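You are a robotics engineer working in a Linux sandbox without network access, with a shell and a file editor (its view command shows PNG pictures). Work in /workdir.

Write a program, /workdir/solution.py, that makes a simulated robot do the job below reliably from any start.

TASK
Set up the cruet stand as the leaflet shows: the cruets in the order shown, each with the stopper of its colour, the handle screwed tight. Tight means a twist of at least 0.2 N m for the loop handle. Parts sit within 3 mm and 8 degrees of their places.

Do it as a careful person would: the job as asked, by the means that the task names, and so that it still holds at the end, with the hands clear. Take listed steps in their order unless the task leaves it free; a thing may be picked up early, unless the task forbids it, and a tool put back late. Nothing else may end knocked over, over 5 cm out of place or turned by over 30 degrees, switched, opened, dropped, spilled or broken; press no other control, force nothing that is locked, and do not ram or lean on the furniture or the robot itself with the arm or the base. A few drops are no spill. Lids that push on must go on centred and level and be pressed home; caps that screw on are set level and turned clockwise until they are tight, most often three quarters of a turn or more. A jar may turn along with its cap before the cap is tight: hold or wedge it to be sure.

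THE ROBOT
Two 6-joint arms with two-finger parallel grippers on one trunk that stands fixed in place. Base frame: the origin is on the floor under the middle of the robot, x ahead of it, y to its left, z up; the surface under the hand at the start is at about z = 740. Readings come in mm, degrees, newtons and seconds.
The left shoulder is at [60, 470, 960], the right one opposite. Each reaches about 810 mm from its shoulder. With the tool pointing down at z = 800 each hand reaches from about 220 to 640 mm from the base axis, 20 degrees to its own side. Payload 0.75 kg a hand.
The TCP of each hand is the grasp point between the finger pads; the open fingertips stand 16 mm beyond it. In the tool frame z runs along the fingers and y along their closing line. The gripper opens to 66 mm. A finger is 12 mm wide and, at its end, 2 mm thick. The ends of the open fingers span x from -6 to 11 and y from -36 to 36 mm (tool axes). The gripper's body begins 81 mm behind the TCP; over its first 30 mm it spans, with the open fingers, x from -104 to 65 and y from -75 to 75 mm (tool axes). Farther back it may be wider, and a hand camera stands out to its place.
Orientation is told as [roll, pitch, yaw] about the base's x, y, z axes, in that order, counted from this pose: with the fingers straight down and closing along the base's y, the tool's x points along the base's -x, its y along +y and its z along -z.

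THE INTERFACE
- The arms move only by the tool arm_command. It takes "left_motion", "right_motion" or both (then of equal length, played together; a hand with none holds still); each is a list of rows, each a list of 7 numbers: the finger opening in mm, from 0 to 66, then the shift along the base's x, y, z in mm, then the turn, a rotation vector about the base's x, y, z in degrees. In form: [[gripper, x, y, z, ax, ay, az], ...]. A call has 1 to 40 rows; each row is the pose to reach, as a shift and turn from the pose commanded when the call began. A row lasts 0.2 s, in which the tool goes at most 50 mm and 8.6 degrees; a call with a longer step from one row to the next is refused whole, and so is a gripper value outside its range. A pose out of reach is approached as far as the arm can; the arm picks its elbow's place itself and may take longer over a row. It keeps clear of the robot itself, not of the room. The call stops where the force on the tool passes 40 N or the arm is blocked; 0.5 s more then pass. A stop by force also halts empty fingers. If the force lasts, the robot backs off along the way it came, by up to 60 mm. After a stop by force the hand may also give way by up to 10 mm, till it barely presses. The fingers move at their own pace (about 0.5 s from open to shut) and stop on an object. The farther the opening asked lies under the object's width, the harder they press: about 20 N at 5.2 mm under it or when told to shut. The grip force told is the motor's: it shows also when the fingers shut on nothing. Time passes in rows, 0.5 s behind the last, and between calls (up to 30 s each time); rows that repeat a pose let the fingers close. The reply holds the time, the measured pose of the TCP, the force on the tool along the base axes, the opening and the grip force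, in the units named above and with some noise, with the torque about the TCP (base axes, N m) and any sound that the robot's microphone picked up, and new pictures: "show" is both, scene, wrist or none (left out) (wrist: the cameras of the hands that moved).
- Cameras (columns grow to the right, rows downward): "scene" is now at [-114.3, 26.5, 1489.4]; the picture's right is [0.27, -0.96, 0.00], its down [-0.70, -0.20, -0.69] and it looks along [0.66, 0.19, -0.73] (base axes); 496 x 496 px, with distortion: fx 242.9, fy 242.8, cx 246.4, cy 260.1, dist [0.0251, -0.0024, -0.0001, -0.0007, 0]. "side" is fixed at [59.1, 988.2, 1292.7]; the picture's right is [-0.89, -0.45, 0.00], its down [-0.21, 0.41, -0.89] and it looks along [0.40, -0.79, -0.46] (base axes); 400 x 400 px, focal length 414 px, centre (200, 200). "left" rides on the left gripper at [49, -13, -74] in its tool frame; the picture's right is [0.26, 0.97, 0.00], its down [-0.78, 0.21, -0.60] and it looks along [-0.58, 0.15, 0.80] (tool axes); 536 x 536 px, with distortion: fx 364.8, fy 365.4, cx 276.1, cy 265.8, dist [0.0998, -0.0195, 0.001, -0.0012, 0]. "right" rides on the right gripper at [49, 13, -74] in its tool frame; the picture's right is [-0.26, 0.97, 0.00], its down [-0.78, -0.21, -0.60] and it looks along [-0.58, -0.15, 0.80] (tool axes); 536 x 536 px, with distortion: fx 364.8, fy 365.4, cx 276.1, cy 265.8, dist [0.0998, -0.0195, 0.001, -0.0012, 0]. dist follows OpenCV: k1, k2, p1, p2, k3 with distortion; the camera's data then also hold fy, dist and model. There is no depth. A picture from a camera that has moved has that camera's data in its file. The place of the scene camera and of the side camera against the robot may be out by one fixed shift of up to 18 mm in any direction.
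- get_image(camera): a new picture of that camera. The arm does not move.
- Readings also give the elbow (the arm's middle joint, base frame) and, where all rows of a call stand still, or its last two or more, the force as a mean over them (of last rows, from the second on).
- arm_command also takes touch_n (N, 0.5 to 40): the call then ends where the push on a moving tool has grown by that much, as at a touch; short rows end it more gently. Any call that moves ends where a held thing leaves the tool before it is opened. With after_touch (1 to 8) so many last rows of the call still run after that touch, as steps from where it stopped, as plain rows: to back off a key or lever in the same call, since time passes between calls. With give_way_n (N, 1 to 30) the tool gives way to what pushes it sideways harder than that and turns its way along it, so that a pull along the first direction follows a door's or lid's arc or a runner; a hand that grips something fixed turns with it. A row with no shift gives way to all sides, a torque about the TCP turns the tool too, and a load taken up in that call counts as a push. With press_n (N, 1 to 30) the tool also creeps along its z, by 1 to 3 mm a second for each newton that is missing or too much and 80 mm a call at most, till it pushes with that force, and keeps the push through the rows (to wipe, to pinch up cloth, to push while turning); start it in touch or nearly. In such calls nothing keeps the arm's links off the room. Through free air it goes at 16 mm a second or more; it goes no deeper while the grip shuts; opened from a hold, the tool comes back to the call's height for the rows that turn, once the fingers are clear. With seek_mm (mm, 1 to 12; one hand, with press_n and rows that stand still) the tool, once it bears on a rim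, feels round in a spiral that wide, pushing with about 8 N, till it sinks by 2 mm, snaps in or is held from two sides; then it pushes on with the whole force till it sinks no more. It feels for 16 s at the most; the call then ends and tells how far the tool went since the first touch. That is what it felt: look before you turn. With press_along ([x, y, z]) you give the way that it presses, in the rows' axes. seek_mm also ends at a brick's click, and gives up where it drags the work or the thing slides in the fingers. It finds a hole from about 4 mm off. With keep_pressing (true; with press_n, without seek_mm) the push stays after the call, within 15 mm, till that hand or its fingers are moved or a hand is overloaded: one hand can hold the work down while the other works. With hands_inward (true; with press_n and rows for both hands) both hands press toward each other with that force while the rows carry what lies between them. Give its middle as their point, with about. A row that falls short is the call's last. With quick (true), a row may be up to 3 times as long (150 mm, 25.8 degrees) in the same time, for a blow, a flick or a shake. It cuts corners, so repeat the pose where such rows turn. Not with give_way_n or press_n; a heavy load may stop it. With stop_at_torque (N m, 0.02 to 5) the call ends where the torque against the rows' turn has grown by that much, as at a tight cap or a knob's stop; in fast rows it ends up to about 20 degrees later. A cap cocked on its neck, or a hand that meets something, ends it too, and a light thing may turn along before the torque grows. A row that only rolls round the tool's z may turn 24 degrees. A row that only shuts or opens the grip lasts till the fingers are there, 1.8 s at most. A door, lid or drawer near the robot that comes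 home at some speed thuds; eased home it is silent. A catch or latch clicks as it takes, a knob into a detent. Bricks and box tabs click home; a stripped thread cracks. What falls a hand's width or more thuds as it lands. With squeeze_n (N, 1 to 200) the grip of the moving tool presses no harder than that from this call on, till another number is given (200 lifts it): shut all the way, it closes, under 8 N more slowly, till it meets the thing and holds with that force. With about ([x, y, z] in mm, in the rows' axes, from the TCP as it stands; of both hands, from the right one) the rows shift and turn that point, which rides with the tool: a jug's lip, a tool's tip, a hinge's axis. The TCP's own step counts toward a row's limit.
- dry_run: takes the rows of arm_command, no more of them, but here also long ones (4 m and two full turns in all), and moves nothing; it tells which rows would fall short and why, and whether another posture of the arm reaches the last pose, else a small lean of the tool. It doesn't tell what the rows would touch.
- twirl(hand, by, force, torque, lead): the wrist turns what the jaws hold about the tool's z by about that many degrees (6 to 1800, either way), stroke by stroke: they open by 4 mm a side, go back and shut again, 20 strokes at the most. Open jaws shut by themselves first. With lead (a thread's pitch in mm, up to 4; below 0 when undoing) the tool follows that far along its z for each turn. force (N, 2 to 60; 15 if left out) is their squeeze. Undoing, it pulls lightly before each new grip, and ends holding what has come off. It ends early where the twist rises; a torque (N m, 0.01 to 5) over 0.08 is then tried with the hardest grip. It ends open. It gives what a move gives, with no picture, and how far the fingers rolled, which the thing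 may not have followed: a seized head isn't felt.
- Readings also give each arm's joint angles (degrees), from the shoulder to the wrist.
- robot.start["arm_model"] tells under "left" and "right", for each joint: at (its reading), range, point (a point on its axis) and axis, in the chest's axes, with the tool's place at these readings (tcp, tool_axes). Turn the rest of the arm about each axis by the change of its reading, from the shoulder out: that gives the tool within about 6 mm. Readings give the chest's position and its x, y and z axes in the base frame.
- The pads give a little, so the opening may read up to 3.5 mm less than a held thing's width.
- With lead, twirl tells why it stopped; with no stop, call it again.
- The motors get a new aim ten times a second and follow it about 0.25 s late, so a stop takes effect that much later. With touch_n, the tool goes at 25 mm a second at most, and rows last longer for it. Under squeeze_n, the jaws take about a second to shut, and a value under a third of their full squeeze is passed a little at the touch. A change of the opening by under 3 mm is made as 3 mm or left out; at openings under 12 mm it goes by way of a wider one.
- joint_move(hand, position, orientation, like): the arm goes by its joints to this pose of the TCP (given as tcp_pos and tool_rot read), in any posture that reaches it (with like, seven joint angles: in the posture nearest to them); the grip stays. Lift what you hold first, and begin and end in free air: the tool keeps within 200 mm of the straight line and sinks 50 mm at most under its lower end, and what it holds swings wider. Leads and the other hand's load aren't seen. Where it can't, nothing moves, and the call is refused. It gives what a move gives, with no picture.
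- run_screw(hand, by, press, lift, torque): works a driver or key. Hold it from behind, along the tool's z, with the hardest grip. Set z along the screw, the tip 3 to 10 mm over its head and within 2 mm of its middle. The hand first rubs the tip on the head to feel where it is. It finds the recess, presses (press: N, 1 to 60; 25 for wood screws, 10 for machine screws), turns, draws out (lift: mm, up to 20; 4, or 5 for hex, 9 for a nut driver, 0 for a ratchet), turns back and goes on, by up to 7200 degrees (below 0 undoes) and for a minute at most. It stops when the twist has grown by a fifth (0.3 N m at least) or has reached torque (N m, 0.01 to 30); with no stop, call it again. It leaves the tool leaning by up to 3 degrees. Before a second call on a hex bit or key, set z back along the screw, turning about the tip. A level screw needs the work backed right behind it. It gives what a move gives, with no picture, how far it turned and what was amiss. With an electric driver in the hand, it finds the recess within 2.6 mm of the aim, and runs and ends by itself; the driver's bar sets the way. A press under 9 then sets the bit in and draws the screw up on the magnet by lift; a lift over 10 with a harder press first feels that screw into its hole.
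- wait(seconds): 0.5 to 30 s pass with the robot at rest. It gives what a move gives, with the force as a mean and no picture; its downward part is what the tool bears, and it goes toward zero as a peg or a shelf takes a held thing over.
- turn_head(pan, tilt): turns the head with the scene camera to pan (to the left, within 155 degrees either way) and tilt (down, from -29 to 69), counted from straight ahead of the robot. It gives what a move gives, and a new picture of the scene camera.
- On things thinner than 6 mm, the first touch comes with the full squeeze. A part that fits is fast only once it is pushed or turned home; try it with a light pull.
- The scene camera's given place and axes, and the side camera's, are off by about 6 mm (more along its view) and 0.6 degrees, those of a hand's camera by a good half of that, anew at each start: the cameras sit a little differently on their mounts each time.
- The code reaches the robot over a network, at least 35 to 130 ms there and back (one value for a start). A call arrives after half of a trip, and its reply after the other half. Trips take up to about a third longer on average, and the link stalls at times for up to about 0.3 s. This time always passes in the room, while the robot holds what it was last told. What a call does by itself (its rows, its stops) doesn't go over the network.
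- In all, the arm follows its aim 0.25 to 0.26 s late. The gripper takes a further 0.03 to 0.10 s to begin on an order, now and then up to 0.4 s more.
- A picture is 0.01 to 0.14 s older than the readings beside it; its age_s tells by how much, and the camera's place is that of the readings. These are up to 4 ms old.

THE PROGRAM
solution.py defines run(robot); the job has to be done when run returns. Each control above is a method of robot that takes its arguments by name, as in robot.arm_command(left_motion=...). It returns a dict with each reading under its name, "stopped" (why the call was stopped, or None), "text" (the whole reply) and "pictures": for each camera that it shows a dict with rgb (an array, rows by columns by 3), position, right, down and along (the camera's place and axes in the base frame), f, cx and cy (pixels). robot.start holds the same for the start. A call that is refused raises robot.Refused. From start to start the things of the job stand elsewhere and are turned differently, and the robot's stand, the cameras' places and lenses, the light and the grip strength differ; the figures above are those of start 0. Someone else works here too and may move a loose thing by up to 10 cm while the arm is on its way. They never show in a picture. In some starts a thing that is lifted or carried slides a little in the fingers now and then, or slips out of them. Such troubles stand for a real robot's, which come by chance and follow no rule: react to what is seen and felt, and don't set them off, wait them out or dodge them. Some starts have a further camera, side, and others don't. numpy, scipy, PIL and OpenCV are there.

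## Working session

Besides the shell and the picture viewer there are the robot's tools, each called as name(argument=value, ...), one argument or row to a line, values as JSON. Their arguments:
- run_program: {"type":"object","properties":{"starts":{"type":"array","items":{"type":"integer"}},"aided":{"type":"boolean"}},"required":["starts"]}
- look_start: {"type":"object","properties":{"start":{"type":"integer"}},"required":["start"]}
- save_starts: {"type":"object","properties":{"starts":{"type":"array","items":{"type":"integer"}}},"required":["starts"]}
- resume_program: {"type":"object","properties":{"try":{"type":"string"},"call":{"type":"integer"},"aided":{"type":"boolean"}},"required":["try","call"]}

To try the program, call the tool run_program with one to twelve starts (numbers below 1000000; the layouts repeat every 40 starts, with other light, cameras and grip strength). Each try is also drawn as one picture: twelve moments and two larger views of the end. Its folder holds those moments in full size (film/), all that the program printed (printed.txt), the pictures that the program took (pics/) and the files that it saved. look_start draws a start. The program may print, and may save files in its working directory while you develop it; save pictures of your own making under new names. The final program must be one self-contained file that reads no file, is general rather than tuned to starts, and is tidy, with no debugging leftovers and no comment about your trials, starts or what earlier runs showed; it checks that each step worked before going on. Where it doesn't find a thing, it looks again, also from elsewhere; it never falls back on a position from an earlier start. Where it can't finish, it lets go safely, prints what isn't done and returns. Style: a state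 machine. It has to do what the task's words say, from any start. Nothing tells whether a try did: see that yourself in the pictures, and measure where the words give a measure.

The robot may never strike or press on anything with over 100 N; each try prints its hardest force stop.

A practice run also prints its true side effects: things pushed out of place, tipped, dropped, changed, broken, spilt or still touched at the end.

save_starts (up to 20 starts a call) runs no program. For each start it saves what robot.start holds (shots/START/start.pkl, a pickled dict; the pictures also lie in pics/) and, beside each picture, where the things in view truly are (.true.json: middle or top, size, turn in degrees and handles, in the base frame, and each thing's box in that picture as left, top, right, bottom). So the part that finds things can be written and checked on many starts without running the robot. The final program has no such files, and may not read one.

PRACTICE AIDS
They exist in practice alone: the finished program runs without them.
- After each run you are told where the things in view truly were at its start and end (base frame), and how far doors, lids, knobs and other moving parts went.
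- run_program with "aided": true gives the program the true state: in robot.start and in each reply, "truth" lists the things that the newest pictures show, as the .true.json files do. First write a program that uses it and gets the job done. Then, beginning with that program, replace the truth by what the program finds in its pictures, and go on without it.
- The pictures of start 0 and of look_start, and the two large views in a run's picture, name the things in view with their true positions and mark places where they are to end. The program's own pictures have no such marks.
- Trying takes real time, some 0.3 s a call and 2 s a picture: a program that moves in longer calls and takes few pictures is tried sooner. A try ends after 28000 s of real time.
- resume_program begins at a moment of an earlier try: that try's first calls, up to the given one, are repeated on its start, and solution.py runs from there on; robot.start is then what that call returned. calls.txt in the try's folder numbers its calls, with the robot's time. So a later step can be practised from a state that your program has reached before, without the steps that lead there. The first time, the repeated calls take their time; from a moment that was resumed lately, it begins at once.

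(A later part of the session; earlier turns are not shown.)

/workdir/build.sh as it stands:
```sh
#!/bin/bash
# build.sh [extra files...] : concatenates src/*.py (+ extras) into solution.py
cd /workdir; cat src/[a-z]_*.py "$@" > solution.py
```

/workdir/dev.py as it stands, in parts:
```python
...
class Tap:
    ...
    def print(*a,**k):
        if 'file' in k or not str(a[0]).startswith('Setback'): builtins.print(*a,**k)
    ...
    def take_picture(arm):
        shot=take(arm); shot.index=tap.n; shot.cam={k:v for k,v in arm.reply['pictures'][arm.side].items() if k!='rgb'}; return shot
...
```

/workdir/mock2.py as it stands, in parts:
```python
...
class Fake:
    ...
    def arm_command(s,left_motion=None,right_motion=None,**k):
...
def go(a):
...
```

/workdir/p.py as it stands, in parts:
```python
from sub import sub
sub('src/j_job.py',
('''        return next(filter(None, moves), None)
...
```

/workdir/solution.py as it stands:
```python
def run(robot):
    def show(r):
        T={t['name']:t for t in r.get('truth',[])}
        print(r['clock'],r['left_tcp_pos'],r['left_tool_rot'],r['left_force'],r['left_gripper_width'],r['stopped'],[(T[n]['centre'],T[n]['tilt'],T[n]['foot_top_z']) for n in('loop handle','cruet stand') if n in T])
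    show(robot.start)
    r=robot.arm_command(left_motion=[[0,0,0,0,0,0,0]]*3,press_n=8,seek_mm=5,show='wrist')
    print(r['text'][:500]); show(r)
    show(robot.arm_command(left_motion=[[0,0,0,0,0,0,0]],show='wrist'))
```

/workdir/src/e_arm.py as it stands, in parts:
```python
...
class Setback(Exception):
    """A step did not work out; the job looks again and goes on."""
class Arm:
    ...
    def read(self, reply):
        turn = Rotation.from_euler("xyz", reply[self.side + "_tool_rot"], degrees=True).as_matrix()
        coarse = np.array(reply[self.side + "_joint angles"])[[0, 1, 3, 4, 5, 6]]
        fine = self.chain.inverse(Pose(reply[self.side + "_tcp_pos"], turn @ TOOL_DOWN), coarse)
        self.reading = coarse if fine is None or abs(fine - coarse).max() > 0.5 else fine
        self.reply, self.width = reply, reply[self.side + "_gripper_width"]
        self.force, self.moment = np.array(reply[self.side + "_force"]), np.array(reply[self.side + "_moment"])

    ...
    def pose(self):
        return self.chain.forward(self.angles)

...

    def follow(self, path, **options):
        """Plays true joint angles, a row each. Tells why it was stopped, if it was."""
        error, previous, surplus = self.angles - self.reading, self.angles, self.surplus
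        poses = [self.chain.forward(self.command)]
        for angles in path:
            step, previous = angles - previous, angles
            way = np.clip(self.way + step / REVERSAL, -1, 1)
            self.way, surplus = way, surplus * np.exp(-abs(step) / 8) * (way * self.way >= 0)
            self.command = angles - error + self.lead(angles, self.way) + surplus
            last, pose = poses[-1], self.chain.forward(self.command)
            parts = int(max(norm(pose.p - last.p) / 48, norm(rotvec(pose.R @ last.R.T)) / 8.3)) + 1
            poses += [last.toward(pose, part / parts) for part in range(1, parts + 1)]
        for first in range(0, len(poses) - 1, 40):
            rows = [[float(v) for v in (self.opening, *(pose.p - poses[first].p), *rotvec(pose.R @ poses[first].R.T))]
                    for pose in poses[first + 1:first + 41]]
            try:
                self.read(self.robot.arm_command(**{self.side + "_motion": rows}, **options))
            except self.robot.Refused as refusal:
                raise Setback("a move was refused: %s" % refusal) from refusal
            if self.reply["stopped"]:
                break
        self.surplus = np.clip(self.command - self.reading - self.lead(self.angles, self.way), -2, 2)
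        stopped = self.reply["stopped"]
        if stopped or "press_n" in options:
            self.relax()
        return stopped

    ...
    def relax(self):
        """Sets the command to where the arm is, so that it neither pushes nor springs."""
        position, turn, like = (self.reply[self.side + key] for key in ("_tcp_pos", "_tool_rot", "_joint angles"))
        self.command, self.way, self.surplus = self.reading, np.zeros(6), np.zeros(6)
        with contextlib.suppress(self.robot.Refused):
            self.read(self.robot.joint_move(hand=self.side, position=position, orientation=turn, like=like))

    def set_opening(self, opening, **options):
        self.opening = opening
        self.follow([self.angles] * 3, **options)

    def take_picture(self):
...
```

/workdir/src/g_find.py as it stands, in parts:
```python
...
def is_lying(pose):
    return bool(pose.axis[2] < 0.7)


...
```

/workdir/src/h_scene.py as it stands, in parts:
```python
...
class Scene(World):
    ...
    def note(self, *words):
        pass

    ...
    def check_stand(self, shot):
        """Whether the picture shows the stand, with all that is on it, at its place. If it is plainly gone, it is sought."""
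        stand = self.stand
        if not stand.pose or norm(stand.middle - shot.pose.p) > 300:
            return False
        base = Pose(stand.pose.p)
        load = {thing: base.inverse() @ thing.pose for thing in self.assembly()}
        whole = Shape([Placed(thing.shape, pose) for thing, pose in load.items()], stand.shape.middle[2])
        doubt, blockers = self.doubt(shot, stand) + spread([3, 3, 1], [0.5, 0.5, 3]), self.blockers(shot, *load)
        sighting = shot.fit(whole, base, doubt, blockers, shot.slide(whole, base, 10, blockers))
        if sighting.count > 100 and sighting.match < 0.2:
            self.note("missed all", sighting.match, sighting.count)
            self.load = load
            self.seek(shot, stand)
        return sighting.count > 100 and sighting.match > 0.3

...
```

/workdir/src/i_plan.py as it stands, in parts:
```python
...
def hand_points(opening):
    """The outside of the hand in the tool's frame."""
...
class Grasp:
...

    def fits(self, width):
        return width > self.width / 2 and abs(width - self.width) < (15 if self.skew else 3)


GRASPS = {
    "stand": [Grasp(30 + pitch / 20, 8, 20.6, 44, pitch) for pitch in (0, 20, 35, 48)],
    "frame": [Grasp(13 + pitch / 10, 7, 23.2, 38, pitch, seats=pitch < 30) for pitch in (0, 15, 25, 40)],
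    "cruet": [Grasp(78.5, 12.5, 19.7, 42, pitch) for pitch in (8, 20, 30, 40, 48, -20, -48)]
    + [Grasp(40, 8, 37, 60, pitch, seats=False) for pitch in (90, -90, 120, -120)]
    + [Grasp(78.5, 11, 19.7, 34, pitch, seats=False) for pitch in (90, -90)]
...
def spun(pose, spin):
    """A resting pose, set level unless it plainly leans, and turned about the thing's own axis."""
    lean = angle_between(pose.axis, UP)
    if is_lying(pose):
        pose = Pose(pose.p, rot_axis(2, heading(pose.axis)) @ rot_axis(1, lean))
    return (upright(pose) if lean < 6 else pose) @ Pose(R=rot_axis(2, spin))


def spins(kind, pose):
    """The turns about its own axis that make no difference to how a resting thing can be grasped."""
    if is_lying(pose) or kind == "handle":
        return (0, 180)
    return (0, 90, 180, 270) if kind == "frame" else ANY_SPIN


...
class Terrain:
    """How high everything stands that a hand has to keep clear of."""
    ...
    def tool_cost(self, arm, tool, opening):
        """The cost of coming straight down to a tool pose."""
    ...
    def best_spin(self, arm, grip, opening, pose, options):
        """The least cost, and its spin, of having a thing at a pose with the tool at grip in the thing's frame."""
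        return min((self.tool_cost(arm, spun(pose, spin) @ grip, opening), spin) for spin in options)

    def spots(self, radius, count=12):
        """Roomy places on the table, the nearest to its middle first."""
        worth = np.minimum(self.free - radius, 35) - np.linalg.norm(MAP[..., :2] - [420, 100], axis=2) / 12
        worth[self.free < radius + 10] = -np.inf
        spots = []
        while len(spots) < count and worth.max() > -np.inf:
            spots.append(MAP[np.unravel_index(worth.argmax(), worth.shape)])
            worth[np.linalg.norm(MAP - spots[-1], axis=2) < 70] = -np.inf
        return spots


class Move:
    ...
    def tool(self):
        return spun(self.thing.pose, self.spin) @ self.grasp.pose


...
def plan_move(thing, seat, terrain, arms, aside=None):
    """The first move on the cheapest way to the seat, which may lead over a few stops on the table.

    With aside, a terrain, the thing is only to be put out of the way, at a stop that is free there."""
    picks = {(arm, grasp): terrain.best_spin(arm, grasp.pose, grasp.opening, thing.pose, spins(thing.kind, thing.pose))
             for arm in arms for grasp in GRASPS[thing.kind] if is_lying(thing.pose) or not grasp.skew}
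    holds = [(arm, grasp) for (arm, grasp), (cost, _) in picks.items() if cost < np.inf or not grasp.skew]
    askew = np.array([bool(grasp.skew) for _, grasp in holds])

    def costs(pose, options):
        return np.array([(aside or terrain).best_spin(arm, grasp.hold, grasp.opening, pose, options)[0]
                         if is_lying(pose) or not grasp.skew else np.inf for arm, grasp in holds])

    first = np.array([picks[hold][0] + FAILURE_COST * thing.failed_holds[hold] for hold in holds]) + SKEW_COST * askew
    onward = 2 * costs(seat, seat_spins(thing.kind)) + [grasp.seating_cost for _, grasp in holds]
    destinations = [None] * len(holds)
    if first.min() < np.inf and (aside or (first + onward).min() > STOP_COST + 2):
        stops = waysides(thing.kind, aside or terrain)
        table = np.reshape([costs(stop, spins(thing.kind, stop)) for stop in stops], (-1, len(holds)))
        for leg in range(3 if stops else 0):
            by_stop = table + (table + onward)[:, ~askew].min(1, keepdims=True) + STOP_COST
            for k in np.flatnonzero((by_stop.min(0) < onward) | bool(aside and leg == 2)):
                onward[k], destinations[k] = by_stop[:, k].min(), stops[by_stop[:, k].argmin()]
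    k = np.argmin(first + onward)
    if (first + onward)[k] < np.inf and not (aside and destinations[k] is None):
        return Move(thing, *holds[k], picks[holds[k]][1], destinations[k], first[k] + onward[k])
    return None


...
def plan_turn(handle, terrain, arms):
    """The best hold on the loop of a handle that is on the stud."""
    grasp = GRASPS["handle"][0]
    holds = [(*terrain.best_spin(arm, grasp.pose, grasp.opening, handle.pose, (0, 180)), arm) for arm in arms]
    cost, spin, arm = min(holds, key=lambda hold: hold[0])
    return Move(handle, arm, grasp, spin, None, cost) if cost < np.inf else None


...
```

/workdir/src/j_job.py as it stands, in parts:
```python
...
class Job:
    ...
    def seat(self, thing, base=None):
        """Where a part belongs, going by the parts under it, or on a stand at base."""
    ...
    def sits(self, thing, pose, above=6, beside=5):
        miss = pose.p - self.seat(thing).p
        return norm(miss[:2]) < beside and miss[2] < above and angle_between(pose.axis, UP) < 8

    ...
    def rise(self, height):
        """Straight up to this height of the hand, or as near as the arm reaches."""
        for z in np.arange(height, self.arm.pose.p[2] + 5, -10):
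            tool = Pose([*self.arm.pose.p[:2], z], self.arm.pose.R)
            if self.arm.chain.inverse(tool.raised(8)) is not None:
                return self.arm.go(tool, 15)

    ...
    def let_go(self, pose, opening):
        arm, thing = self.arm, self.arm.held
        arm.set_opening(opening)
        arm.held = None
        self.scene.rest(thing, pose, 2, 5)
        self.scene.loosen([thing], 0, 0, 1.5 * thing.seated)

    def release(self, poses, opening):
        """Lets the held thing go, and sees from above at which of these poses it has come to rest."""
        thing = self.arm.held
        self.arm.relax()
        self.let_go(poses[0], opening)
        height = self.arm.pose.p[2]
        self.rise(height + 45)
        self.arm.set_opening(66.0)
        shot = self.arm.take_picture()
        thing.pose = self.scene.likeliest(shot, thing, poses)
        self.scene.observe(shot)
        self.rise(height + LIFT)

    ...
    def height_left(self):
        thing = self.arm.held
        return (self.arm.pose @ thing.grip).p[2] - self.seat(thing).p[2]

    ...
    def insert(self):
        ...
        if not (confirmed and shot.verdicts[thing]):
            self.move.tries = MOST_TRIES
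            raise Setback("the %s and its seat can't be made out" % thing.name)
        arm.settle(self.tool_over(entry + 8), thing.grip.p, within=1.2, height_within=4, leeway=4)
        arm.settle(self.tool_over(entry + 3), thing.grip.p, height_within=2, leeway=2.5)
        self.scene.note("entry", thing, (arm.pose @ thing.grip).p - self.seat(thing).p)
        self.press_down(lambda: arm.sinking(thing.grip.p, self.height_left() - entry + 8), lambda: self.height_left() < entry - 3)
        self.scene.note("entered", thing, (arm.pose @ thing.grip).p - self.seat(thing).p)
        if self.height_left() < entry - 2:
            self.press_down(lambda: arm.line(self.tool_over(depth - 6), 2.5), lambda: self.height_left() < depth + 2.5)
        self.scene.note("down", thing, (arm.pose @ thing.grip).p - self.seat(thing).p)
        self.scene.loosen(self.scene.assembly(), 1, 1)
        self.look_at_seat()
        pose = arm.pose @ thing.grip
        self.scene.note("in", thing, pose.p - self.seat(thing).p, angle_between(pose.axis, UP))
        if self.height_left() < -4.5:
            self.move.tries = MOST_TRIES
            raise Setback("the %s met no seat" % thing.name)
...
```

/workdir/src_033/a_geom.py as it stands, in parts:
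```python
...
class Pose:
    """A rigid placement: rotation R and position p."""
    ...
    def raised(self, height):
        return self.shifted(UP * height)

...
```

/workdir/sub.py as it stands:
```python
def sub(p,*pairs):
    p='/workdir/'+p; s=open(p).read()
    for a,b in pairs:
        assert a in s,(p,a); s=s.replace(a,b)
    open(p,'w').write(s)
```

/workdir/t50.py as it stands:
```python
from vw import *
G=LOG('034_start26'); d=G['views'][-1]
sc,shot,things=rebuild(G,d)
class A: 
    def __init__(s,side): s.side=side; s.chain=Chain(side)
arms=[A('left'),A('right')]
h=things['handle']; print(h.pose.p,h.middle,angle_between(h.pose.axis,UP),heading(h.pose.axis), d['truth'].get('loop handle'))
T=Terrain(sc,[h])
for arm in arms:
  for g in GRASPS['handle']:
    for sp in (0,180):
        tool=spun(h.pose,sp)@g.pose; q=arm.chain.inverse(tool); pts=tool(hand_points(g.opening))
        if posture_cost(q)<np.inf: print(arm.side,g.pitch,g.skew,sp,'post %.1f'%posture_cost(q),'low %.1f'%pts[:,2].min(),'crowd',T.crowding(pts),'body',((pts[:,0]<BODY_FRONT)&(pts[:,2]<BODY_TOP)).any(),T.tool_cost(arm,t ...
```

```bash
cd /workdir && python3 - <<'E'
from sub import sub
sub('src/i_plan.py',
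('''    def fits(self, width):''','''    def at(self, pose):
        """The tool pose for a thing at this pose, a little higher where the fingertips would be in the table."""
        tool, points = pose @ self.pose, hand_points(self.opening)
        return tool.raised(np.clip(TABLE + 0.1 - tool(points[points[:, 2] > 10])[:, 2].min(), 0, 4))

    def fits(self, width):'''),
('''        return spun(self.thing.pose, self.spin) @ self.grasp.pose''','''        return self.grasp.at(spun(self.thing.pose, self.spin))'''),
('''    picks = {(arm, grasp): terrain.best_spin(arm, grasp.pose, grasp.opening, thing.pose, spins(thing.kind, thing.pose))
             for arm in arms for grasp in GRASPS[thing.kind] if is_lying(thing.pose) or not grasp.skew}''',
'''    picks = {(arm, grasp): terrain.best_pick(arm, grasp, thing)
             for arm in arms for grasp in GRASPS[thing.kind] if is_lying(thing.pose) or not grasp.skew}'''),
('''    def spots(self, radius, count=12):''','''    def best_pick(self, arm, grasp, thing):
        """The least cost, and its spin, of taking a thing where it rests."""
        return min((self.tool_cost(arm, grasp.at(spun(thing.pose, spin)), grasp.opening), spin)
                   for spin in spins(thing.kind, thing.pose))

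    def spots(self, radius, count=12):'''),
('''    holds = [(*terrain.best_spin(arm, grasp.pose, grasp.opening, handle.pose, (0, 180)), arm) for arm in arms]''',
'''    holds = [(*terrain.best_pick(arm, grasp, handle), arm) for arm in arms]'''))
sub('src/h_scene.py',('if sighting.count > 100 and sighting.match < 0.2:','if sighting.count > 150 and sighting.match < 0.2:'))
sub('src/e_arm.py',
('''            try:
                self.read(self.robot.arm_command(**{self.side + "_motion": rows}, **options))
            except self.robot.Refused as refusal:
                raise Setback("a move was refused: %s" % refusal) from refusal
            if self.reply["stopped"]:
                break
''','''            if self.play(rows, **options):
                break
'''),
('''    def follow(self, path, **options):''','''    def play(self, rows, **options):
        try:
            self.read(self.robot.arm_command(**{self.side + "_motion": rows}, **options))
        except self.robot.Refused as refusal:
            raise Setback("a move was refused: %s" % refusal) from refusal
        return self.reply["stopped"]

    def follow(self, path, **options):'''),
('''    def set_opening(self, opening, **options):
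        self.opening = opening
        self.follow([self.angles] * 3, **options)
''','''    def feel_for_hole(self):
        self.relax()
        self.play([[self.opening, 0, 0, 0, 0, 0, 0]] * 3, press_n=8, seek_mm=5)
        self.relax()

    def set_opening(self, opening):
        self.opening = opening
        self.follow([self.angles] * 3)
'''))
sub('src/j_job.py',
('''        thing = self.arm.held
        self.arm.relax()
        self.let_go(poses[0], opening)
        height = self.arm.pose.p[2]
        self.rise(height + 45)
        self.arm.set_opening(66.0)
        shot = self.arm.take_picture()
''','''        arm, thing, height = self.arm, self.arm.held, self.arm.pose.p[2]
        grounded = arm.pose(hand_points(opening))[:, 2].min() < TABLE + 3  # fingertips on the table wedge as they open
        arm.relax()
        self.let_go(poses[0], arm.width + 8 if grounded else opening)
        if grounded:
            arm.go(arm.pose.raised(6), 3)
            arm.set_opening(opening)
        self.rise(height + 45)
        arm.set_opening(66.0)
        shot = arm.take_picture()
'''),
('''        if self.height_left() < entry - 2:
''','''        if thing is self.handle and self.height_left() > entry - 3 and self.sits(thing, arm.pose @ thing.grip, entry + 2, 4.5):
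            arm.feel_for_hole()
            self.scene.note("sought", thing, (arm.pose @ thing.grip).p - self.seat(thing).p)
        if self.height_left() < entry - 2:
'''))
E
grep -n "set_opening(.*=" src/*.py; cat mock2.py | head -70; ./build.sh dev.py; python3 - <<'E'
import sys; sys.argv=['x']
exec(open('/workdir/t50.py').read().split('T=Terrain')[0])
T=Terrain(sc,[h]); m=plan_move(h,Pose([431,108,TABLE+HANDLE_SEAT]),T,arms); print(m and (m.arm.side,m.grasp.pitch,m.cost,m.destination and m.destination.p))
E
```

```text
# runs the job's states on a fake robot with fake sight and random faults, to catch crashes
from t22 import *
import sv,traceback,random,types
G=Job.__init__.__globals__
class Refused(Exception): pass
class Fake:
    Refused=Refused
    def __init__(s,n,rnd):
        s.start=pickle.load(open('/workdir/shots/%d/start.pkl'%n,'rb')); s.st={}; s.n=0; s.rnd=rnd; s.job=None; s.fault=0
        for h in('left','right'):
            q=np.array(s.start[h+'_joint angles'])[[0,1,3,4,5,6]]; s.st[h]=[Chain(h).forward(q),q,66.]
    def rep(s,stopped=None):
        r=dict(s.start); s.n+=1; r['stopped']=stopped; J=s.job
        for h,(P,q,g) in s.st.items():
            r[h+'_tcp_pos']=list(P.p); r[h+'_tool_rot']=list(Rotation.from_matrix(P.R@TOOL_DOWN).as_euler('xyz',degrees=True)); r[h+'_joint angles']=list(np.insert(q,2,0)); r[h+'_gripper_width']=g
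            r[h+'_moment']=list(-P.axis*(0.1+(max(J.turned-1300,0)/40 if J and J.arm.held is J.handle and J.handle.seated else 0)))
        return r
    def arm_command(s,left_motion=None,right_motion=None,**k):
        J=s.job; stopped=None
        for h,m in(('left',left_motion),('right',right_motion)):
            if m:
                assert 0<len(m)<=40,len(m); P0,_,g=s.st[h]
                for row in m:
                    P=Pose(P0.p+row[1:4],rot(row[4:])@P0.R); q=Chain(h).inverse(P,s.st[h][1])
                    if q is None or (q<JOINT_LOW).any() or (q>JOINT_HIGH).any(): print('  call',s.n,J.name,h,'out of reach',P.p.round(),q if q is None else q.round()); continue
                    if row[0]>0: g=row[0]
                    elif g>0 and not J.arm.held: g=J.move.grasp.width if J.move and s.rnd.random()>s.fault else 0.
                    s.st[h]=[P,q,g]
                    if 'touch_n' in k and J.name=='insert' and (P@J.arm.held.grip).p[2]<J.seat(J.arm.held).p[2]+.5: stopped='touch'; break
                    if 'touch_n' in k and s.rnd.random()<s.fault/3: stopped='touch'; break
                if J.arm.held and J.arm.held is not J.stand and s.rnd.random()<s.fault/12: s.st[h][2]=0.; stopped='left the tool'; t=J.arm.held; t.seated or s.drop(t)
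        return s.rep(stopped)
    def drop(s,t):
        T=Terrain(s.job.scene); t.fell=resting(t.kind,s.rnd.choice(T.spots(50)),s.rnd.uniform(0,360),t.kind!='frame')
    def __getattr__(s,n): return lambda **k:s.rep()
def go(a):
    n,fault=a; rnd=random.Random(n); F=Fake(n,rnd); F.fault=fault; W0,_=truth_scene(n); log=[]
    G['find_mount']=lambda p,t,o:(Pose([49,-13,-74]),1.)
    Arm.lead=lambda s,a,w:np.zeros(6)
    Arm.take_picture=lambda s:(s.follow([s.angles]),types.SimpleNamespace(arm=s,verdicts={},shows_stand=True))[1]
    G['table_colour']=lambda *a:np.zeros(3)
    class J(Job):
        def step(s,state):
            s.name=state.__name__
            try: return state()
            except Setback as e: log.append(s.name+': '+str(e)); raise
            except Exception: print(traceback.format_exc()); s.setbacks+=10; raise
    job=J(F); job.name=''; F.job=job; S=job.scene; by={t.name:t for t in W0.things}
    def observe(shot): shot.verdicts={t:rnd.random()>fault/4 or t is not shot.arm.held for t in S.things}
    def find(t,shots): t.shape,t.seated=SHAPES[t.kind],False; S.rest(t,getattr(t,'fell',None) or by[t.name].pose,1,1)
    def leaf(shots):
        if len(shots)>1 and n%2: return False
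        S.order,S.wall,S.leaflets=W0.order,W0.wall,W0.leaflets; return True
    def mp(shots): S.clutter,S.on_table=W0.clutter,W0.on_table
    S.observe,S.find,S.read_leaflet,S.map_table=observe,find,leaf,mp; S.blockers=lambda *a:[]; S.check_stance=lambda *a:None; S.likeliest=lambda sh,t,p:p[0]
    S.post_yaw=lambda *a:10.; S.enter=S.follow=lambda *a:None
    G['print']=lambda *a:log.append(a[0][:200]) if a[0]!='Setback:' else None
    job.run(); return n,F.n,job.moves,job.setbacks,(log if not fault else log[-1:])
if __name__=='__main__':
    from multiprocessing import Pool
    for r in Pool(2).imap(go,[(n,float(sys.argv[2])) for n in eval(sys.argv[1])]): print(*r)
[285.5  -38.59 746.12] [326.73 -66.76 743.56] 92.93308234994403 -34.33802838187171 {'name': 'loop handle', 'centre': [323.0, -68.0, 746.0], 'size': [47.0, 28.0, 101.0], 'yaw': 55.0, 'tilt': 91, 'foot_top_z': [731.0, 761.0]}
('left', 120, np.float64(16.33660584968928), array([503.37, 263.03, 753.8 ]))
```

```bash
cd /workdir && python3 mock2.py "[4,5]" 0 2>&1 | tail -5 | cut -c1-300; python3 mock2.py "[6,9]" 0.1 2>&1 | tail -8 | cut -c1-300; ./build.sh dev.py
```

```text
4 420 15 0 ['The cruet stand is set up.']
5 514 19 0 ['The cruet stand is set up.']
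/workdir/src/e_arm.py:61: UserWarning: Gimbal lock detected. Setting third angle to zero since it is not possible to uniquely determine all angles.
  self.read(self.robot.arm_command(**{self.side + "_motion": rows}, **options))
/workdir/src/e_arm.py:172: UserWarning: Gimbal lock detected. Setting third angle to zero since it is not possible to uniquely determine all angles.
  self.read(self.robot.joint_move(hand=self.side, position=position, orientation=turn, like=like))
6 861 46 22 ['Not done: the handle is not in its place; the handle is not tight']
9 672 32 15 ['The cruet stand is set up.']
```

run_program(
  starts=[26,29,30,31,32,33,34,35,36,37,38,39],
  aided=true,
)

```text
start 26: the program ran to its end; ended at 1020 s after 587 calls; force stops 0; side effects: none; picture: runs/036_start26/film.png
truly, at the start (base frame, mm): cruet stand middle [501.0, 60.0, 778.0], turned -109.0 degrees; ring frame middle [498.0, 271.0, 751.0], turned -68.0 degrees; pink cruet middle [627.0, -107.0, 785.0], turned 51.0 degrees; pink stopper middle [612.0, -372.0, 759.0], turned -111.0 degrees; green cruet middle [543.0, -115.0, 785.0], turned -80.0 degrees; green stopper middle [417.0, -100.0, 759.0], turned -7.0 degrees; yellow cruet middle [559.0, -253.0, 785.0], turned 93.0 degrees; yellow stopper middle [371.0, -401.0, 759.0], turned 149.0 degrees; blue cruet middle [494.0, -195.0, 785.0], turned -98.0 degrees; blue stopper middle [561.0, -378.0, 759.0], turned 100.0 degrees; loop handle middle [323.0, -68.0, 746.0], turned 55.0 degrees; drilled stopper block middle [395.0, -225.0, 752.0], turned -90.0 degrees
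truly, at the end (base frame, mm): cruet stand middle [427.0, 107.0, 778.0], turned -110.0 degrees; ring frame middle [427.0, 106.0, 793.0], turned -109.0 degrees; pink cruet middle [406.0, 149.0, 801.0], turned 128.0 degrees; pink stopper middle [406.0, 149.0, 851.0], turned -11.0 degrees; green cruet middle [385.0, 85.0, 801.0], turned -1.0 degrees; green stopper middle [385.0, 85.0, 851.0], turned -49.0 degrees; yellow cruet middle [448.0, 64.0, 801.0], turned 80.0 degrees; yellow stopper middle [448.0, 64.0, 851.0], turned -60.0 degrees; blue cruet middle [469.0, 127.0, 801.0], turned -7.0 degrees; blue stopper middle [469.0, 126.0, 851.0], turned 91.0 degrees; loop handle middle [427.0, 107.0, 855.0], turned -176.0 degrees; large tree tier middle [500.0, -540.0, 770.0], turned -79.0 degrees; drilled stopper block middle [395.0, -225.0, 752.0], turned -90.0 degrees; medium tree tier middle [410.0, -700.0, 769.0], turned -79.0 degrees; pointed tree top middle [560.0, -700.0, 771.0], turned -79.0 degrees
The cruet stand is set up.
calls 587 pics 127 clock 1020 real 1033 moves 16 surveys 1

start 29: the program ran to its end; ended at 891 s after 508 calls; force stops 0; side effects: none; picture: runs/036_start29/film.png
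truly, at the start (base frame, mm): cruet stand middle [483.0, 226.0, 778.0], turned 32.0 degrees; ring frame middle [435.0, 435.0, 751.0], turned -85.0 degrees; pink cruet middle [322.0, 175.0, 785.0], turned 61.0 degrees; pink stopper middle [347.0, 110.0, 759.0], turned 145.0 degrees; green cruet middle [524.0, 40.0, 785.0], turned -179.0 degrees; green stopper middle [293.0, 87.0, 759.0], turned 139.0 degrees; yellow cruet middle [408.0, 82.0, 785.0], turned 171.0 degrees; yellow stopper middle [306.0, -201.0, 759.0], turned -143.0 degrees; blue cruet middle [508.0, -21.0, 785.0], turned -9.0 degrees; blue stopper middle [463.0, -197.0, 759.0], turned -126.0 degrees; loop handle middle [304.0, 231.0, 749.0], turned -114.0 degrees; drilled stopper block middle [345.0, -25.0, 752.0], turned -90.0 degrees; cruet leaflet middle [724.0, 429.0, 873.0], turned -90.0 degrees; large tree tier middle [450.0, -340.0, 770.0], turned -79.0 degrees; candelabra leaflet middle [726.0, 1.0, 873.0], turned 90.0 degrees
truly, at the end (base frame, mm): cruet stand middle [481.0, 226.0, 778.0], turned 30.0 degrees; ring frame middle [481.0, 226.0, 793.0], turned -153.0 degrees; pink cruet middle [437.0, 240.0, 801.0], turned 133.0 degrees; pink stopper middle [437.0, 240.0, 851.0], turned 174.0 degrees; green cruet middle [466.0, 182.0, 801.0], turned -104.0 degrees; green stopper middle [467.0, 181.0, 851.0], turned 91.0 degrees; yellow cruet middle [526.0, 211.0, 801.0], turned -179.0 degrees; yellow stopper middle [526.0, 211.0, 851.0], turned -54.0 degrees; blue cruet middle [496.0, 271.0, 801.0], turned 73.0 degrees; blue stopper middle [496.0, 271.0, 851.0], turned -114.0 degrees; loop handle middle [481.0, 226.0, 855.0], turned 4.0 degrees; medium tree tier middle [360.0, -500.0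, 769.0], turned -79.0 degrees; large tree tier middle [450.0, -340.0, 770.0], turned -79.0 degrees; pointed tree top middle [510.0, -500.0, 771.0], turned -79.0 degrees; cruet leaflet middle [724.0, 429.0, 873.0], turned -90.0 degrees; tree leaflet middle [724.0, -431.0, 873.0], turned -90.0 degrees
The cruet stand is set up.
calls 508 pics 122 clock 891 real 940 moves 15 surveys 1

start 30: the program ran to its end; ended at 974 s after 558 calls; force stops 0; side effects: none; picture: runs/036_start30/film.png
truly, at the start (base frame, mm): cruet stand middle [450.0, 115.0, 778.0], turned -90.0 degrees; ring frame middle [512.0, 288.0, 751.0], turned 174.0 degrees; pink cruet middle [506.0, -11.0, 785.0], turned -92.0 degrees; pink stopper middle [277.0, -92.0, 759.0], turned 33.0 degrees; green cruet middle [419.0, -213.0, 785.0], turned -138.0 degrees; green stopper middle [532.0, -229.0, 759.0], turned 29.0 degrees; yellow cruet middle [441.0, -137.0, 785.0], turned -20.0 degrees; yellow stopper middle [588.0, 138.0, 759.0], turned -54.0 degrees; blue cruet middle [296.0, 44.0, 785.0], turned 68.0 degrees; blue stopper middle [339.0, 157.0, 759.0], turned -3.0 degrees; loop handle middle [355.0, 273.0, 749.0], turned 20.0 degrees; drilled stopper block middle [345.0, -125.0, 752.0], turned -90.0 degrees; large tree tier middle [450.0, -440.0, 770.0], turned -79.0 degrees; candelabra leaflet middle [726.0, -99.0, 873.0], turned 90.0 degrees
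truly, at the end (base frame, mm): cruet stand middle [450.0, 115.0, 778.0], turned -90.0 degrees; ring frame middle [450.0, 115.0, 793.0], turned 178.0 degrees; pink cruet middle [418.0, 149.0, 801.0], turned -29.0 degrees; pink stopper middle [418.0, 149.0, 851.0], turned 33.0 degrees; green cruet middle [416.0, 84.0, 801.0], turned -52.0 degrees; green stopper middle [416.0, 84.0, 851.0], turned 89.0 degrees; yellow cruet middle [482.0, 81.0, 801.0], turned 38.0 degrees; yellow stopper middle [482.0, 81.0, 851.0], turned 15.0 degrees; blue cruet middle [483.0, 147.0, 801.0], turned 84.0 degrees; blue stopper middle [483.0, 147.0, 851.0], turned -93.0 degrees; loop handle middle [450.0, 115.0, 855.0], turned 172.0 degrees; large tree tier middle [450.0, -440.0, 770.0], turned -79.0 degrees; medium tree tier middle [360.0, -600.0, 769.0], turned -79.0 degrees; pointed tree top middle [510.0, -600.0, 771.0], turned -79.0 degrees; cruet leaflet middle [724.0, 329.0, 873.0], turned -90.0 degrees; tree leaflet middle [724.0, -531.0, 873.0], turned -90.0 degrees
The cruet stand is set up.
calls 558 pics 132 clock 974 real 927 moves 18 surveys 2

start 31: the program ran to its end; ended at 1189 s after 648 calls; force stops 0; side effects: none; picture: runs/036_start31/film.png
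truly, at the start (base frame, mm): cruet stand middle [538.0, 191.0, 778.0], turned -101.0 degrees; ring frame middle [544.0, 427.0, 751.0], turned -37.0 degrees; pink cruet middle [415.0, -232.0, 785.0], turned -102.0 degrees; pink stopper middle [365.0, -245.0, 759.0], turned 176.0 degrees; green cruet middle [506.0, 13.0, 785.0], turned -21.0 degrees; green stopper middle [452.0, 25.0, 759.0], turned 176.0 degrees; yellow cruet middle [569.0, -58.0, 785.0], turned 112.0 degrees; yellow stopper middle [373.0, 60.0, 759.0], turned -170.0 degrees; blue cruet middle [498.0, -54.0, 785.0], turned -41.0 degrees; blue stopper middle [641.0, -107.0, 759.0], turned 165.0 degrees; loop handle middle [377.0, 172.0, 749.0], turned -157.0 degrees; drilled stopper block middle [395.0, -75.0, 752.0], turned -90.0 degrees; large tree tier middle [500.0, -390.0, 770.0], turned -79.0 degrees
truly, at the end (base frame, mm): cruet stand middle [496.0, 213.0, 778.0], turned -107.0 degrees; ring frame middle [496.0, 212.0, 793.0], turned -106.0 degrees; pink cruet middle [473.0, 253.0, 801.0], turned 68.0 degrees; pink stopper middle [472.0, 253.0, 851.0], turned -37.0 degrees; green cruet middle [455.0, 190.0, 801.0], turned 16.0 degrees; green stopper middle [455.0, 190.0, 851.0], turned 126.0 degrees; yellow cruet middle [519.0, 172.0, 801.0], turned 51.0 degrees; yellow stopper middle [519.0, 172.0, 851.0], turned -127.0 degrees; blue cruet middle [537.0, 236.0, 801.0], turned -90.0 degrees; blue stopper middle [537.0, 236.0, 851.0], turned 116.0 degrees; loop handle middle [496.0, 213.0, 855.0], turned 21.0 degrees; medium tree tier middle [410.0, -550.0, 769.0], turned -79.0 degrees; large tree tier middle [500.0, -390.0, 770.0], turned -79.0 degrees; pointed tree top middle [560.0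, -550.0, 771.0], turned -79.0 degrees; cruet leaflet middle [764.0, 382.0, 873.0], turned -88.0 degrees; tree leaflet middle [774.0, -481.0, 873.0], turned -90.0 degrees
The cruet stand is set up.
calls 648 pics 158 clock 1189 real 1118 moves 19 surveys 3

start 32: the program ran to its end; ended at 1155 s after 670 calls; force stops 0; side effects: none; picture: runs/036_start32/film.png
truly, at the start (base frame, mm): cruet stand middle [493.0, 93.0, 778.0], turned 2.0 degrees; ring frame middle [583.0, 292.0, 751.0], turned -161.0 degrees; pink cruet middle [493.0, -118.0, 785.0], turned 97.0 degrees; pink stopper middle [361.0, -20.0, 751.0], turned 149.0 degrees; green cruet middle [459.0, -32.0, 785.0], turned -48.0 degrees; green stopper middle [545.0, -93.0, 759.0], turned 101.0 degrees; yellow cruet middle [391.0, -306.0, 785.0], turned 117.0 degrees; yellow stopper middle [615.0, -34.0, 759.0], turned -147.0 degrees; blue cruet middle [590.0, -217.0, 785.0], turned 5.0 degrees; blue stopper middle [447.0, 235.0, 759.0], turned 107.0 degrees; loop handle middle [416.0, 301.0, 749.0], turned -93.0 degrees; drilled stopper block middle [360.0, -143.0, 752.0], turned -95.0 degrees
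truly, at the end (base frame, mm): cruet stand middle [440.0, 117.0, 778.0], turned 1.0 degrees; ring frame middle [440.0, 117.0, 793.0], turned 178.0 degrees; pink cruet middle [408.0, 151.0, 801.0], turned 37.0 degrees; pink stopper middle [408.0, 151.0, 851.0], turned 167.0 degrees; green cruet middle [406.0, 85.0, 801.0], turned -23.0 degrees; green stopper middle [406.0, 85.0, 851.0], turned 98.0 degrees; yellow cruet middle [472.0, 83.0, 801.0], turned 94.0 degrees; yellow stopper middle [472.0, 83.0, 851.0], turned -89.0 degrees; blue cruet middle [473.0, 149.0, 801.0], turned 57.0 degrees; blue stopper middle [473.0, 149.0, 851.0], turned -163.0 degrees; loop handle middle [440.0, 117.0, 855.0], turned -174.0 degrees; large tree tier middle [505.0, -489.0, 770.0], turned -77.0 degrees; medium tree tier middle [410.0, -650.0, 769.0], turned -79.0 degrees; pointed tree top middle [560.0, -650.0, 771.0], turned -79.0 degrees; drilled stopper block middle [360.0, -143.0, 752.0], turned -95.0 degrees
The cruet stand is set up.
calls 670 pics 152 clock 1155 real 1110 moves 22 surveys 2

start 33: the program ran to its end; ended at 1094 s after 629 calls; force stops 0; side effects: none; picture: runs/036_start33/film.png
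truly, at the start (base frame, mm): cruet stand middle [531.0, 37.0, 778.0], turned -88.0 degrees; ring frame middle [563.0, 244.0, 751.0], turned 61.0 degrees; pink cruet middle [616.0, -310.0, 785.0], turned -92.0 degrees; pink stopper middle [615.0, -203.0, 759.0], turned -98.0 degrees; green cruet middle [502.0, -103.0, 785.0], turned 86.0 degrees; green stopper middle [356.0, 63.0, 759.0], turned 138.0 degrees; yellow cruet middle [565.0, -139.0, 785.0], turned 38.0 degrees; yellow stopper middle [522.0, -224.0, 759.0], turned 46.0 degrees; blue cruet middle [331.0, -85.0, 785.0], turned -131.0 degrees; blue stopper middle [407.0, -19.0, 759.0], turned -41.0 degrees; loop handle middle [415.0, 246.0, 749.0], turned -44.0 degrees; drilled stopper block middle [395.0, -175.0, 752.0], turned -90.0 degrees; large tree tier middle [500.0, -490.0, 770.0], turned -79.0 degrees
truly, at the end (base frame, mm): cruet stand middle [461.0, 113.0, 778.0], turned -90.0 degrees; ring frame middle [461.0, 113.0, 793.0], turned -2.0 degrees; pink cruet middle [430.0, 147.0, 801.0], turned -4.0 degrees; pink stopper middle [430.0, 147.0, 851.0], turned 172.0 degrees; green cruet middle [427.0, 81.0, 801.0], turned 144.0 degrees; green stopper middle [427.0, 81.0, 851.0], turned 92.0 degrees; yellow cruet middle [494.0, 79.0, 801.0], turned 23.0 degrees; yellow stopper middle [494.0, 79.0, 851.0], turned 17.0 degrees; blue cruet middle [496.0, 145.0, 801.0], turned -115.0 degrees; blue stopper middle [496.0, 145.0, 851.0], turned -117.0 degrees; loop handle middle [461.0, 113.0, 855.0], turned 170.0 degrees; large tree tier middle [500.0, -490.0, 770.0], turned -79.0 degrees; medium tree tier middle [410.0, -650.0, 769.0], turned -79.0 degrees; drilled stopper block middle [395.0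, -175.0, 752.0], turned -90.0 degrees; pointed tree top middle [560.0, -650.0, 771.0], turned -79.0 degrees
The cruet stand is set up.
calls 629 pics 136 clock 1094 real 1045 moves 17 surveys 1

start 34: the program ran to its end; ended at 879 s after 488 calls; force stops 0; side effects: none; picture: runs/036_start34/film.png
truly, at the start (base frame, mm): cruet stand middle [492.0, 257.0, 778.0], turned -88.0 degrees; ring frame middle [437.0, 484.0, 751.0], turned 151.0 degrees; pink cruet middle [616.0, 208.0, 785.0], turned 153.0 degrees; pink stopper middle [337.0, 64.0, 759.0], turned -112.0 degrees; green cruet middle [601.0, -138.0, 785.0], turned -143.0 degrees; green stopper middle [552.0, 146.0, 759.0], turned 96.0 degrees; yellow cruet middle [476.0, 58.0, 785.0], turned 46.0 degrees; yellow stopper middle [383.0, -125.0, 759.0], turned 119.0 degrees; blue cruet middle [336.0, -45.0, 785.0], turned 0.0 degrees; blue stopper middle [484.0, 139.0, 759.0], turned -18.0 degrees; loop handle middle [330.0, 210.0, 746.0], turned 117.0 degrees; drilled stopper block middle [395.0, 25.0, 752.0], turned -90.0 degrees; large tree tier middle [500.0, -290.0, 770.0], turned -79.0 degrees
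truly, at the end (base frame, mm): cruet stand middle [492.0, 257.0, 778.0], turned -88.0 degrees; ring frame middle [492.0, 257.0, 793.0], turned 93.0 degrees; pink cruet middle [457.0, 288.0, 801.0], turned -176.0 degrees; pink stopper middle [457.0, 288.0, 851.0], turned -168.0 degrees; green cruet middle [461.0, 223.0, 801.0], turned -128.0 degrees; green stopper middle [461.0, 223.0, 851.0], turned -16.0 degrees; yellow cruet middle [527.0, 225.0, 801.0], turned 24.0 degrees; yellow stopper middle [527.0, 225.0, 851.0], turned 119.0 degrees; blue cruet middle [523.0, 292.0, 801.0], turned -25.0 degrees; blue stopper middle [523.0, 291.0, 851.0], turned -92.0 degrees; loop handle middle [492.0, 257.0, 855.0], turned -160.0 degrees; medium tree tier middle [410.0, -450.0, 769.0], turned -79.0 degrees; pointed tree top middle [560.0, -450.0, 771.0], turned -79.0 degrees; large tree tier middle [500.0, -290.0, 770.0], turned -79.0 degrees; cruet leaflet middle [774.0, 479.0, 873.0], turned -90.0 degrees; tree leaflet middle [774.0, -381.0, 873.0], turned -90.0 degrees
The cruet stand is set up.
calls 488 pics 116 clock 879 real 898 moves 14 surveys 1

start 35: the program ran to its end; ended at 981 s after 559 calls; force stops 0; side effects: none; picture: runs/036_start35/film.png
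truly, at the start (base frame, mm): cruet stand middle [450.0, 115.0, 778.0], turned -90.0 degrees; ring frame middle [488.0, 327.0, 751.0], turned -54.0 degrees; pink cruet middle [579.0, -121.0, 785.0], turned 50.0 degrees; pink stopper middle [428.0, -86.0, 759.0], turned 103.0 degrees; green cruet middle [288.0, -101.0, 785.0], turned -170.0 degrees; green stopper middle [328.0, 58.0, 759.0], turned 158.0 degrees; yellow cruet middle [574.0, 5.0, 785.0], turned 60.0 degrees; yellow stopper middle [465.0, 1.0, 759.0], turned -126.0 degrees; blue cruet middle [457.0, -279.0, 785.0], turned 156.0 degrees; blue stopper middle [296.0, -174.0, 759.0], turned -49.0 degrees; loop handle middle [332.0, 213.0, 749.0], turned 175.0 degrees; drilled stopper block middle [345.0, -125.0, 752.0], turned -90.0 degrees; large tree tier middle [450.0, -440.0, 770.0], turned -79.0 degrees; candelabra leaflet middle [726.0, -99.0, 873.0], turned 90.0 degrees
truly, at the end (base frame, mm): cruet stand middle [449.0, 115.0, 778.0], turned -91.0 degrees; ring frame middle [449.0, 115.0, 793.0], turned -1.0 degrees; pink cruet middle [416.0, 148.0, 801.0], turned 112.0 degrees; pink stopper middle [416.0, 148.0, 851.0], turned 73.0 degrees; green cruet middle [415.0, 82.0, 801.0], turned -171.0 degrees; green stopper middle [415.0, 82.0, 851.0], turned 98.0 degrees; yellow cruet middle [482.0, 82.0, 801.0], turned 18.0 degrees; yellow stopper middle [482.0, 82.0, 851.0], turned -141.0 degrees; blue cruet middle [482.0, 147.0, 801.0], turned 68.0 degrees; blue stopper middle [482.0, 147.0, 851.0], turned -33.0 degrees; loop handle middle [449.0, 115.0, 855.0], turned 173.0 degrees; large tree tier middle [450.0, -440.0, 770.0], turned -79.0 degrees; medium tree tier middle [360.0, -600.0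, 769.0], turned -79.0 degrees; pointed tree top middle [510.0, -600.0, 771.0], turned -79.0 degrees; cruet leaflet middle [724.0, 329.0, 873.0], turned -90.0 degrees; tree leaflet middle [724.0, -531.0, 873.0], turned -90.0 degrees
The cruet stand is set up.
calls 559 pics 134 clock 980 real 1000 moves 17 surveys 2

start 36: the program ran to its end; ended at 983 s after 573 calls; force stops 0; side effects: none; picture: runs/036_start36/film.png
truly, at the start (base frame, mm): cruet stand middle [448.0, 88.0, 778.0], turned -90.0 degrees; ring frame middle [411.0, 291.0, 751.0], turned -145.0 degrees; pink cruet middle [416.0, -63.0, 785.0], turned 128.0 degrees; pink stopper middle [569.0, -1.0, 759.0], turned 166.0 degrees; green cruet middle [554.0, -65.0, 785.0], turned -179.0 degrees; green stopper middle [528.0, -185.0, 759.0], turned 177.0 degrees; yellow cruet middle [282.0, -157.0, 785.0], turned -21.0 degrees; yellow stopper middle [319.0, -271.0, 759.0], turned -122.0 degrees; blue cruet middle [465.0, -137.0, 785.0], turned 28.0 degrees; blue stopper middle [502.0, -226.0, 759.0], turned 131.0 degrees; loop handle middle [306.0, 125.0, 749.0], turned -153.0 degrees; drilled stopper block middle [345.0, -125.0, 752.0], turned -90.0 degrees; large tree tier middle [450.0, -440.0, 770.0], turned -79.0 degrees
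truly, at the end (base frame, mm): cruet stand middle [445.0, 90.0, 778.0], turned -94.0 degrees; ring frame middle [445.0, 90.0, 793.0], turned 84.0 degrees; pink cruet middle [416.0, 126.0, 801.0], turned -147.0 degrees; pink stopper middle [416.0, 126.0, 851.0], turned 180.0 degrees; green cruet middle [409.0, 61.0, 801.0], turned -120.0 degrees; green stopper middle [409.0, 61.0, 851.0], turned 173.0 degrees; yellow cruet middle [475.0, 54.0, 801.0], turned 57.0 degrees; yellow stopper middle [475.0, 54.0, 851.0], turned 158.0 degrees; blue cruet middle [482.0, 119.0, 801.0], turned -13.0 degrees; blue stopper middle [482.0, 119.0, 851.0], turned 157.0 degrees; loop handle middle [445.0, 90.0, 855.0], turned -178.0 degrees; large tree tier middle [450.0, -440.0, 770.0], turned -79.0 degrees; medium tree tier middle [360.0, -600.0, 769.0], turned -79.0 degrees; pointed tree top middle [510.0, -600.0, 771.0], turned -79.0 degrees; tree leaflet middle [724.0, -531.0, 873.0], turned -90.0 degrees; drilled stopper block middle [345.0, -125.0, 752.0], turned -90.0 degrees
The cruet stand is set up.
calls 573 pics 124 clock 983 real 971 moves 15 surveys 1

start 37: the program ran to its end; ended at 1015 s after 568 calls; force stops 0; side effects: none; picture: runs/036_start37/film.png
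truly, at the start (base frame, mm): cruet stand middle [483.0, 97.0, 778.0], turned -84.0 degrees; ring frame middle [343.0, 351.0, 751.0], turned -177.0 degrees; pink cruet middle [568.0, -151.0, 785.0], turned -78.0 degrees; pink stopper middle [469.0, -251.0, 759.0], turned -179.0 degrees; green cruet middle [521.0, -73.0, 785.0], turned 91.0 degrees; green stopper middle [533.0, -314.0, 759.0], turned 86.0 degrees; yellow cruet middle [308.0, -300.0, 785.0], turned 103.0 degrees; yellow stopper middle [506.0, 262.0, 759.0], turned 14.0 degrees; blue cruet middle [434.0, -168.0, 785.0], turned -171.0 degrees; blue stopper middle [368.0, 43.0, 759.0], turned 44.0 degrees; loop handle middle [340.0, 220.0, 749.0], turned -178.0 degrees; drilled stopper block middle [345.0, -125.0, 752.0], turned -90.0 degrees; cruet leaflet middle [724.0, 329.0, 873.0], turned -90.0 degrees; large tree tier middle [450.0, -440.0, 770.0], turned -79.0 degrees
truly, at the end (base frame, mm): cruet stand middle [448.0, 127.0, 778.0], turned -84.0 degrees; ring frame middle [448.0, 127.0, 793.0], turned 5.0 degrees; pink cruet middle [412.0, 157.0, 801.0], turned 25.0 degrees; pink stopper middle [412.0, 157.0, 851.0], turned -58.0 degrees; green cruet middle [418.0, 91.0, 801.0], turned 142.0 degrees; green stopper middle [418.0, 91.0, 851.0], turned -153.0 degrees; yellow cruet middle [484.0, 97.0, 801.0], turned -126.0 degrees; yellow stopper middle [484.0, 97.0, 851.0], turned 59.0 degrees; blue cruet middle [479.0, 162.0, 801.0], turned 172.0 degrees; blue stopper middle [479.0, 163.0, 851.0], turned 0.0 degrees; loop handle middle [448.0, 127.0, 855.0], turned -173.0 degrees; large tree tier middle [450.0, -440.0, 770.0], turned -79.0 degrees; medium tree tier middle [360.0, -600.0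, 769.0], turned -79.0 degrees; pointed tree top middle [510.0, -600.0, 771.0], turned -79.0 degrees; tree leaflet middle [723.0, -531.0, 873.0], turned -90.0 degrees; cruet leaflet middle [724.0, 329.0, 873.0], turned -90.0 degrees
The cruet stand is set up.
calls 568 pics 130 clock 1015 real 970 moves 17 surveys 1

start 38: the program ran to its end; ended at 1049 s after 578 calls; force stops 0; side effects: none; picture: runs/036_start38/film.png
truly, at the start (base frame, mm): cruet stand middle [507.0, 87.0, 778.0], turned -85.0 degrees; ring frame middle [487.0, 402.0, 751.0], turned -60.0 degrees; pink cruet middle [552.0, -169.0, 785.0], turned -134.0 degrees; pink stopper middle [523.0, -104.0, 759.0], turned 172.0 degrees; green cruet middle [344.0, 20.0, 785.0], turned 87.0 degrees; green stopper middle [287.0, -217.0, 759.0], turned -107.0 degrees; yellow cruet middle [574.0, -275.0, 785.0], turned 120.0 degrees; yellow stopper middle [400.0, -60.0, 759.0], turned 37.0 degrees; blue cruet middle [374.0, -282.0, 785.0], turned 62.0 degrees; blue stopper middle [342.0, 93.0, 759.0], turned 90.0 degrees; loop handle middle [342.0, 194.0, 749.0], turned -93.0 degrees; drilled stopper block middle [345.0, -125.0, 752.0], turned -90.0 degrees; large tree tier middle [450.0, -440.0, 770.0], turned -79.0 degrees
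truly, at the end (base frame, mm): cruet stand middle [489.0, 140.0, 778.0], turned -90.0 degrees; ring frame middle [488.0, 140.0, 793.0], turned -89.0 degrees; pink cruet middle [454.0, 173.0, 801.0], turned -57.0 degrees; pink stopper middle [454.0, 173.0, 851.0], turned -98.0 degrees; green cruet middle [457.0, 107.0, 801.0], turned 102.0 degrees; green stopper middle [457.0, 107.0, 851.0], turned 148.0 degrees; yellow cruet middle [522.0, 109.0, 801.0], turned -85.0 degrees; yellow stopper middle [522.0, 109.0, 851.0], turned -6.0 degrees; blue cruet middle [521.0, 175.0, 801.0], turned 45.0 degrees; blue stopper middle [520.0, 175.0, 851.0], turned 44.0 degrees; loop handle middle [489.0, 140.0, 855.0], turned 171.0 degrees; large tree tier middle [450.0, -440.0, 770.0], turned -79.0 degrees; medium tree tier middle [360.0, -600.0, 769.0], turned -79.0 degrees; pointed tree top middle [510.0, -600.0, 771.0], turned -79.0 degrees; tree leaflet middle [723.0, -531.0, 873.0], turned -90.0 degrees; cruet leaflet middle [731.0, 334.0, 873.0], turned -91.0 degrees
The cruet stand is set up.
calls 578 pics 137 clock 1048 real 1057 moves 18 surveys 1

start 39: the program ran to its end; ended at 868 s after 506 calls; force stops 0; side effects: none; picture: runs/036_start39/film.png
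truly, at the start (base frame, mm): cruet stand middle [381.0, 67.0, 778.0], turned 179.0 degrees; ring frame middle [391.0, 266.0, 751.0], turned -164.0 degrees; pink cruet middle [528.0, -183.0, 785.0], turned 32.0 degrees; pink stopper middle [284.0, 175.0, 759.0], turned 80.0 degrees; green cruet middle [503.0, 23.0, 785.0], turned -106.0 degrees; green stopper middle [284.0, -243.0, 759.0], turned -173.0 degrees; yellow cruet middle [280.0, -129.0, 785.0], turned -79.0 degrees; yellow stopper middle [461.0, -111.0, 759.0], turned 24.0 degrees; blue cruet middle [441.0, -53.0, 785.0], turned -92.0 degrees; blue stopper middle [540.0, -31.0, 759.0], turned 136.0 degrees; loop handle middle [518.0, 127.0, 749.0], turned 131.0 degrees; drilled stopper block middle [345.0, -175.0, 752.0], turned -90.0 degrees; cruet leaflet middle [715.0, 281.0, 873.0], turned -89.0 degrees
truly, at the end (base frame, mm): cruet stand middle [381.0, 67.0, 778.0], turned 179.0 degrees; ring frame middle [381.0, 66.0, 793.0], turned 178.0 degrees; pink cruet middle [348.0, 100.0, 801.0], turned 135.0 degrees; pink stopper middle [349.0, 100.0, 851.0], turned 35.0 degrees; green cruet middle [346.0, 35.0, 801.0], turned -154.0 degrees; green stopper middle [346.0, 35.0, 851.0], turned 83.0 degrees; yellow cruet middle [413.0, 33.0, 801.0], turned -168.0 degrees; yellow stopper middle [413.0, 32.0, 851.0], turned 69.0 degrees; blue cruet middle [415.0, 99.0, 801.0], turned -22.0 degrees; blue stopper middle [415.0, 99.0, 851.0], turned 134.0 degrees; loop handle middle [381.0, 67.0, 855.0], turned 161.0 degrees; large tree tier middle [450.0, -490.0, 770.0], turned -79.0 degrees; medium tree tier middle [360.0, -650.0, 769.0], turned -79.0 degrees; pointed tree top middle [510.0, -650.0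, 771.0], turned -79.0 degrees; drilled stopper block middle [345.0, -175.0, 752.0], turned -90.0 degrees; cruet leaflet middle [715.0, 281.0, 873.0], turned -89.0 degrees
The cruet stand is set up.
calls 506 pics 116 clock 868 real 901 moves 14 surveys 1
```

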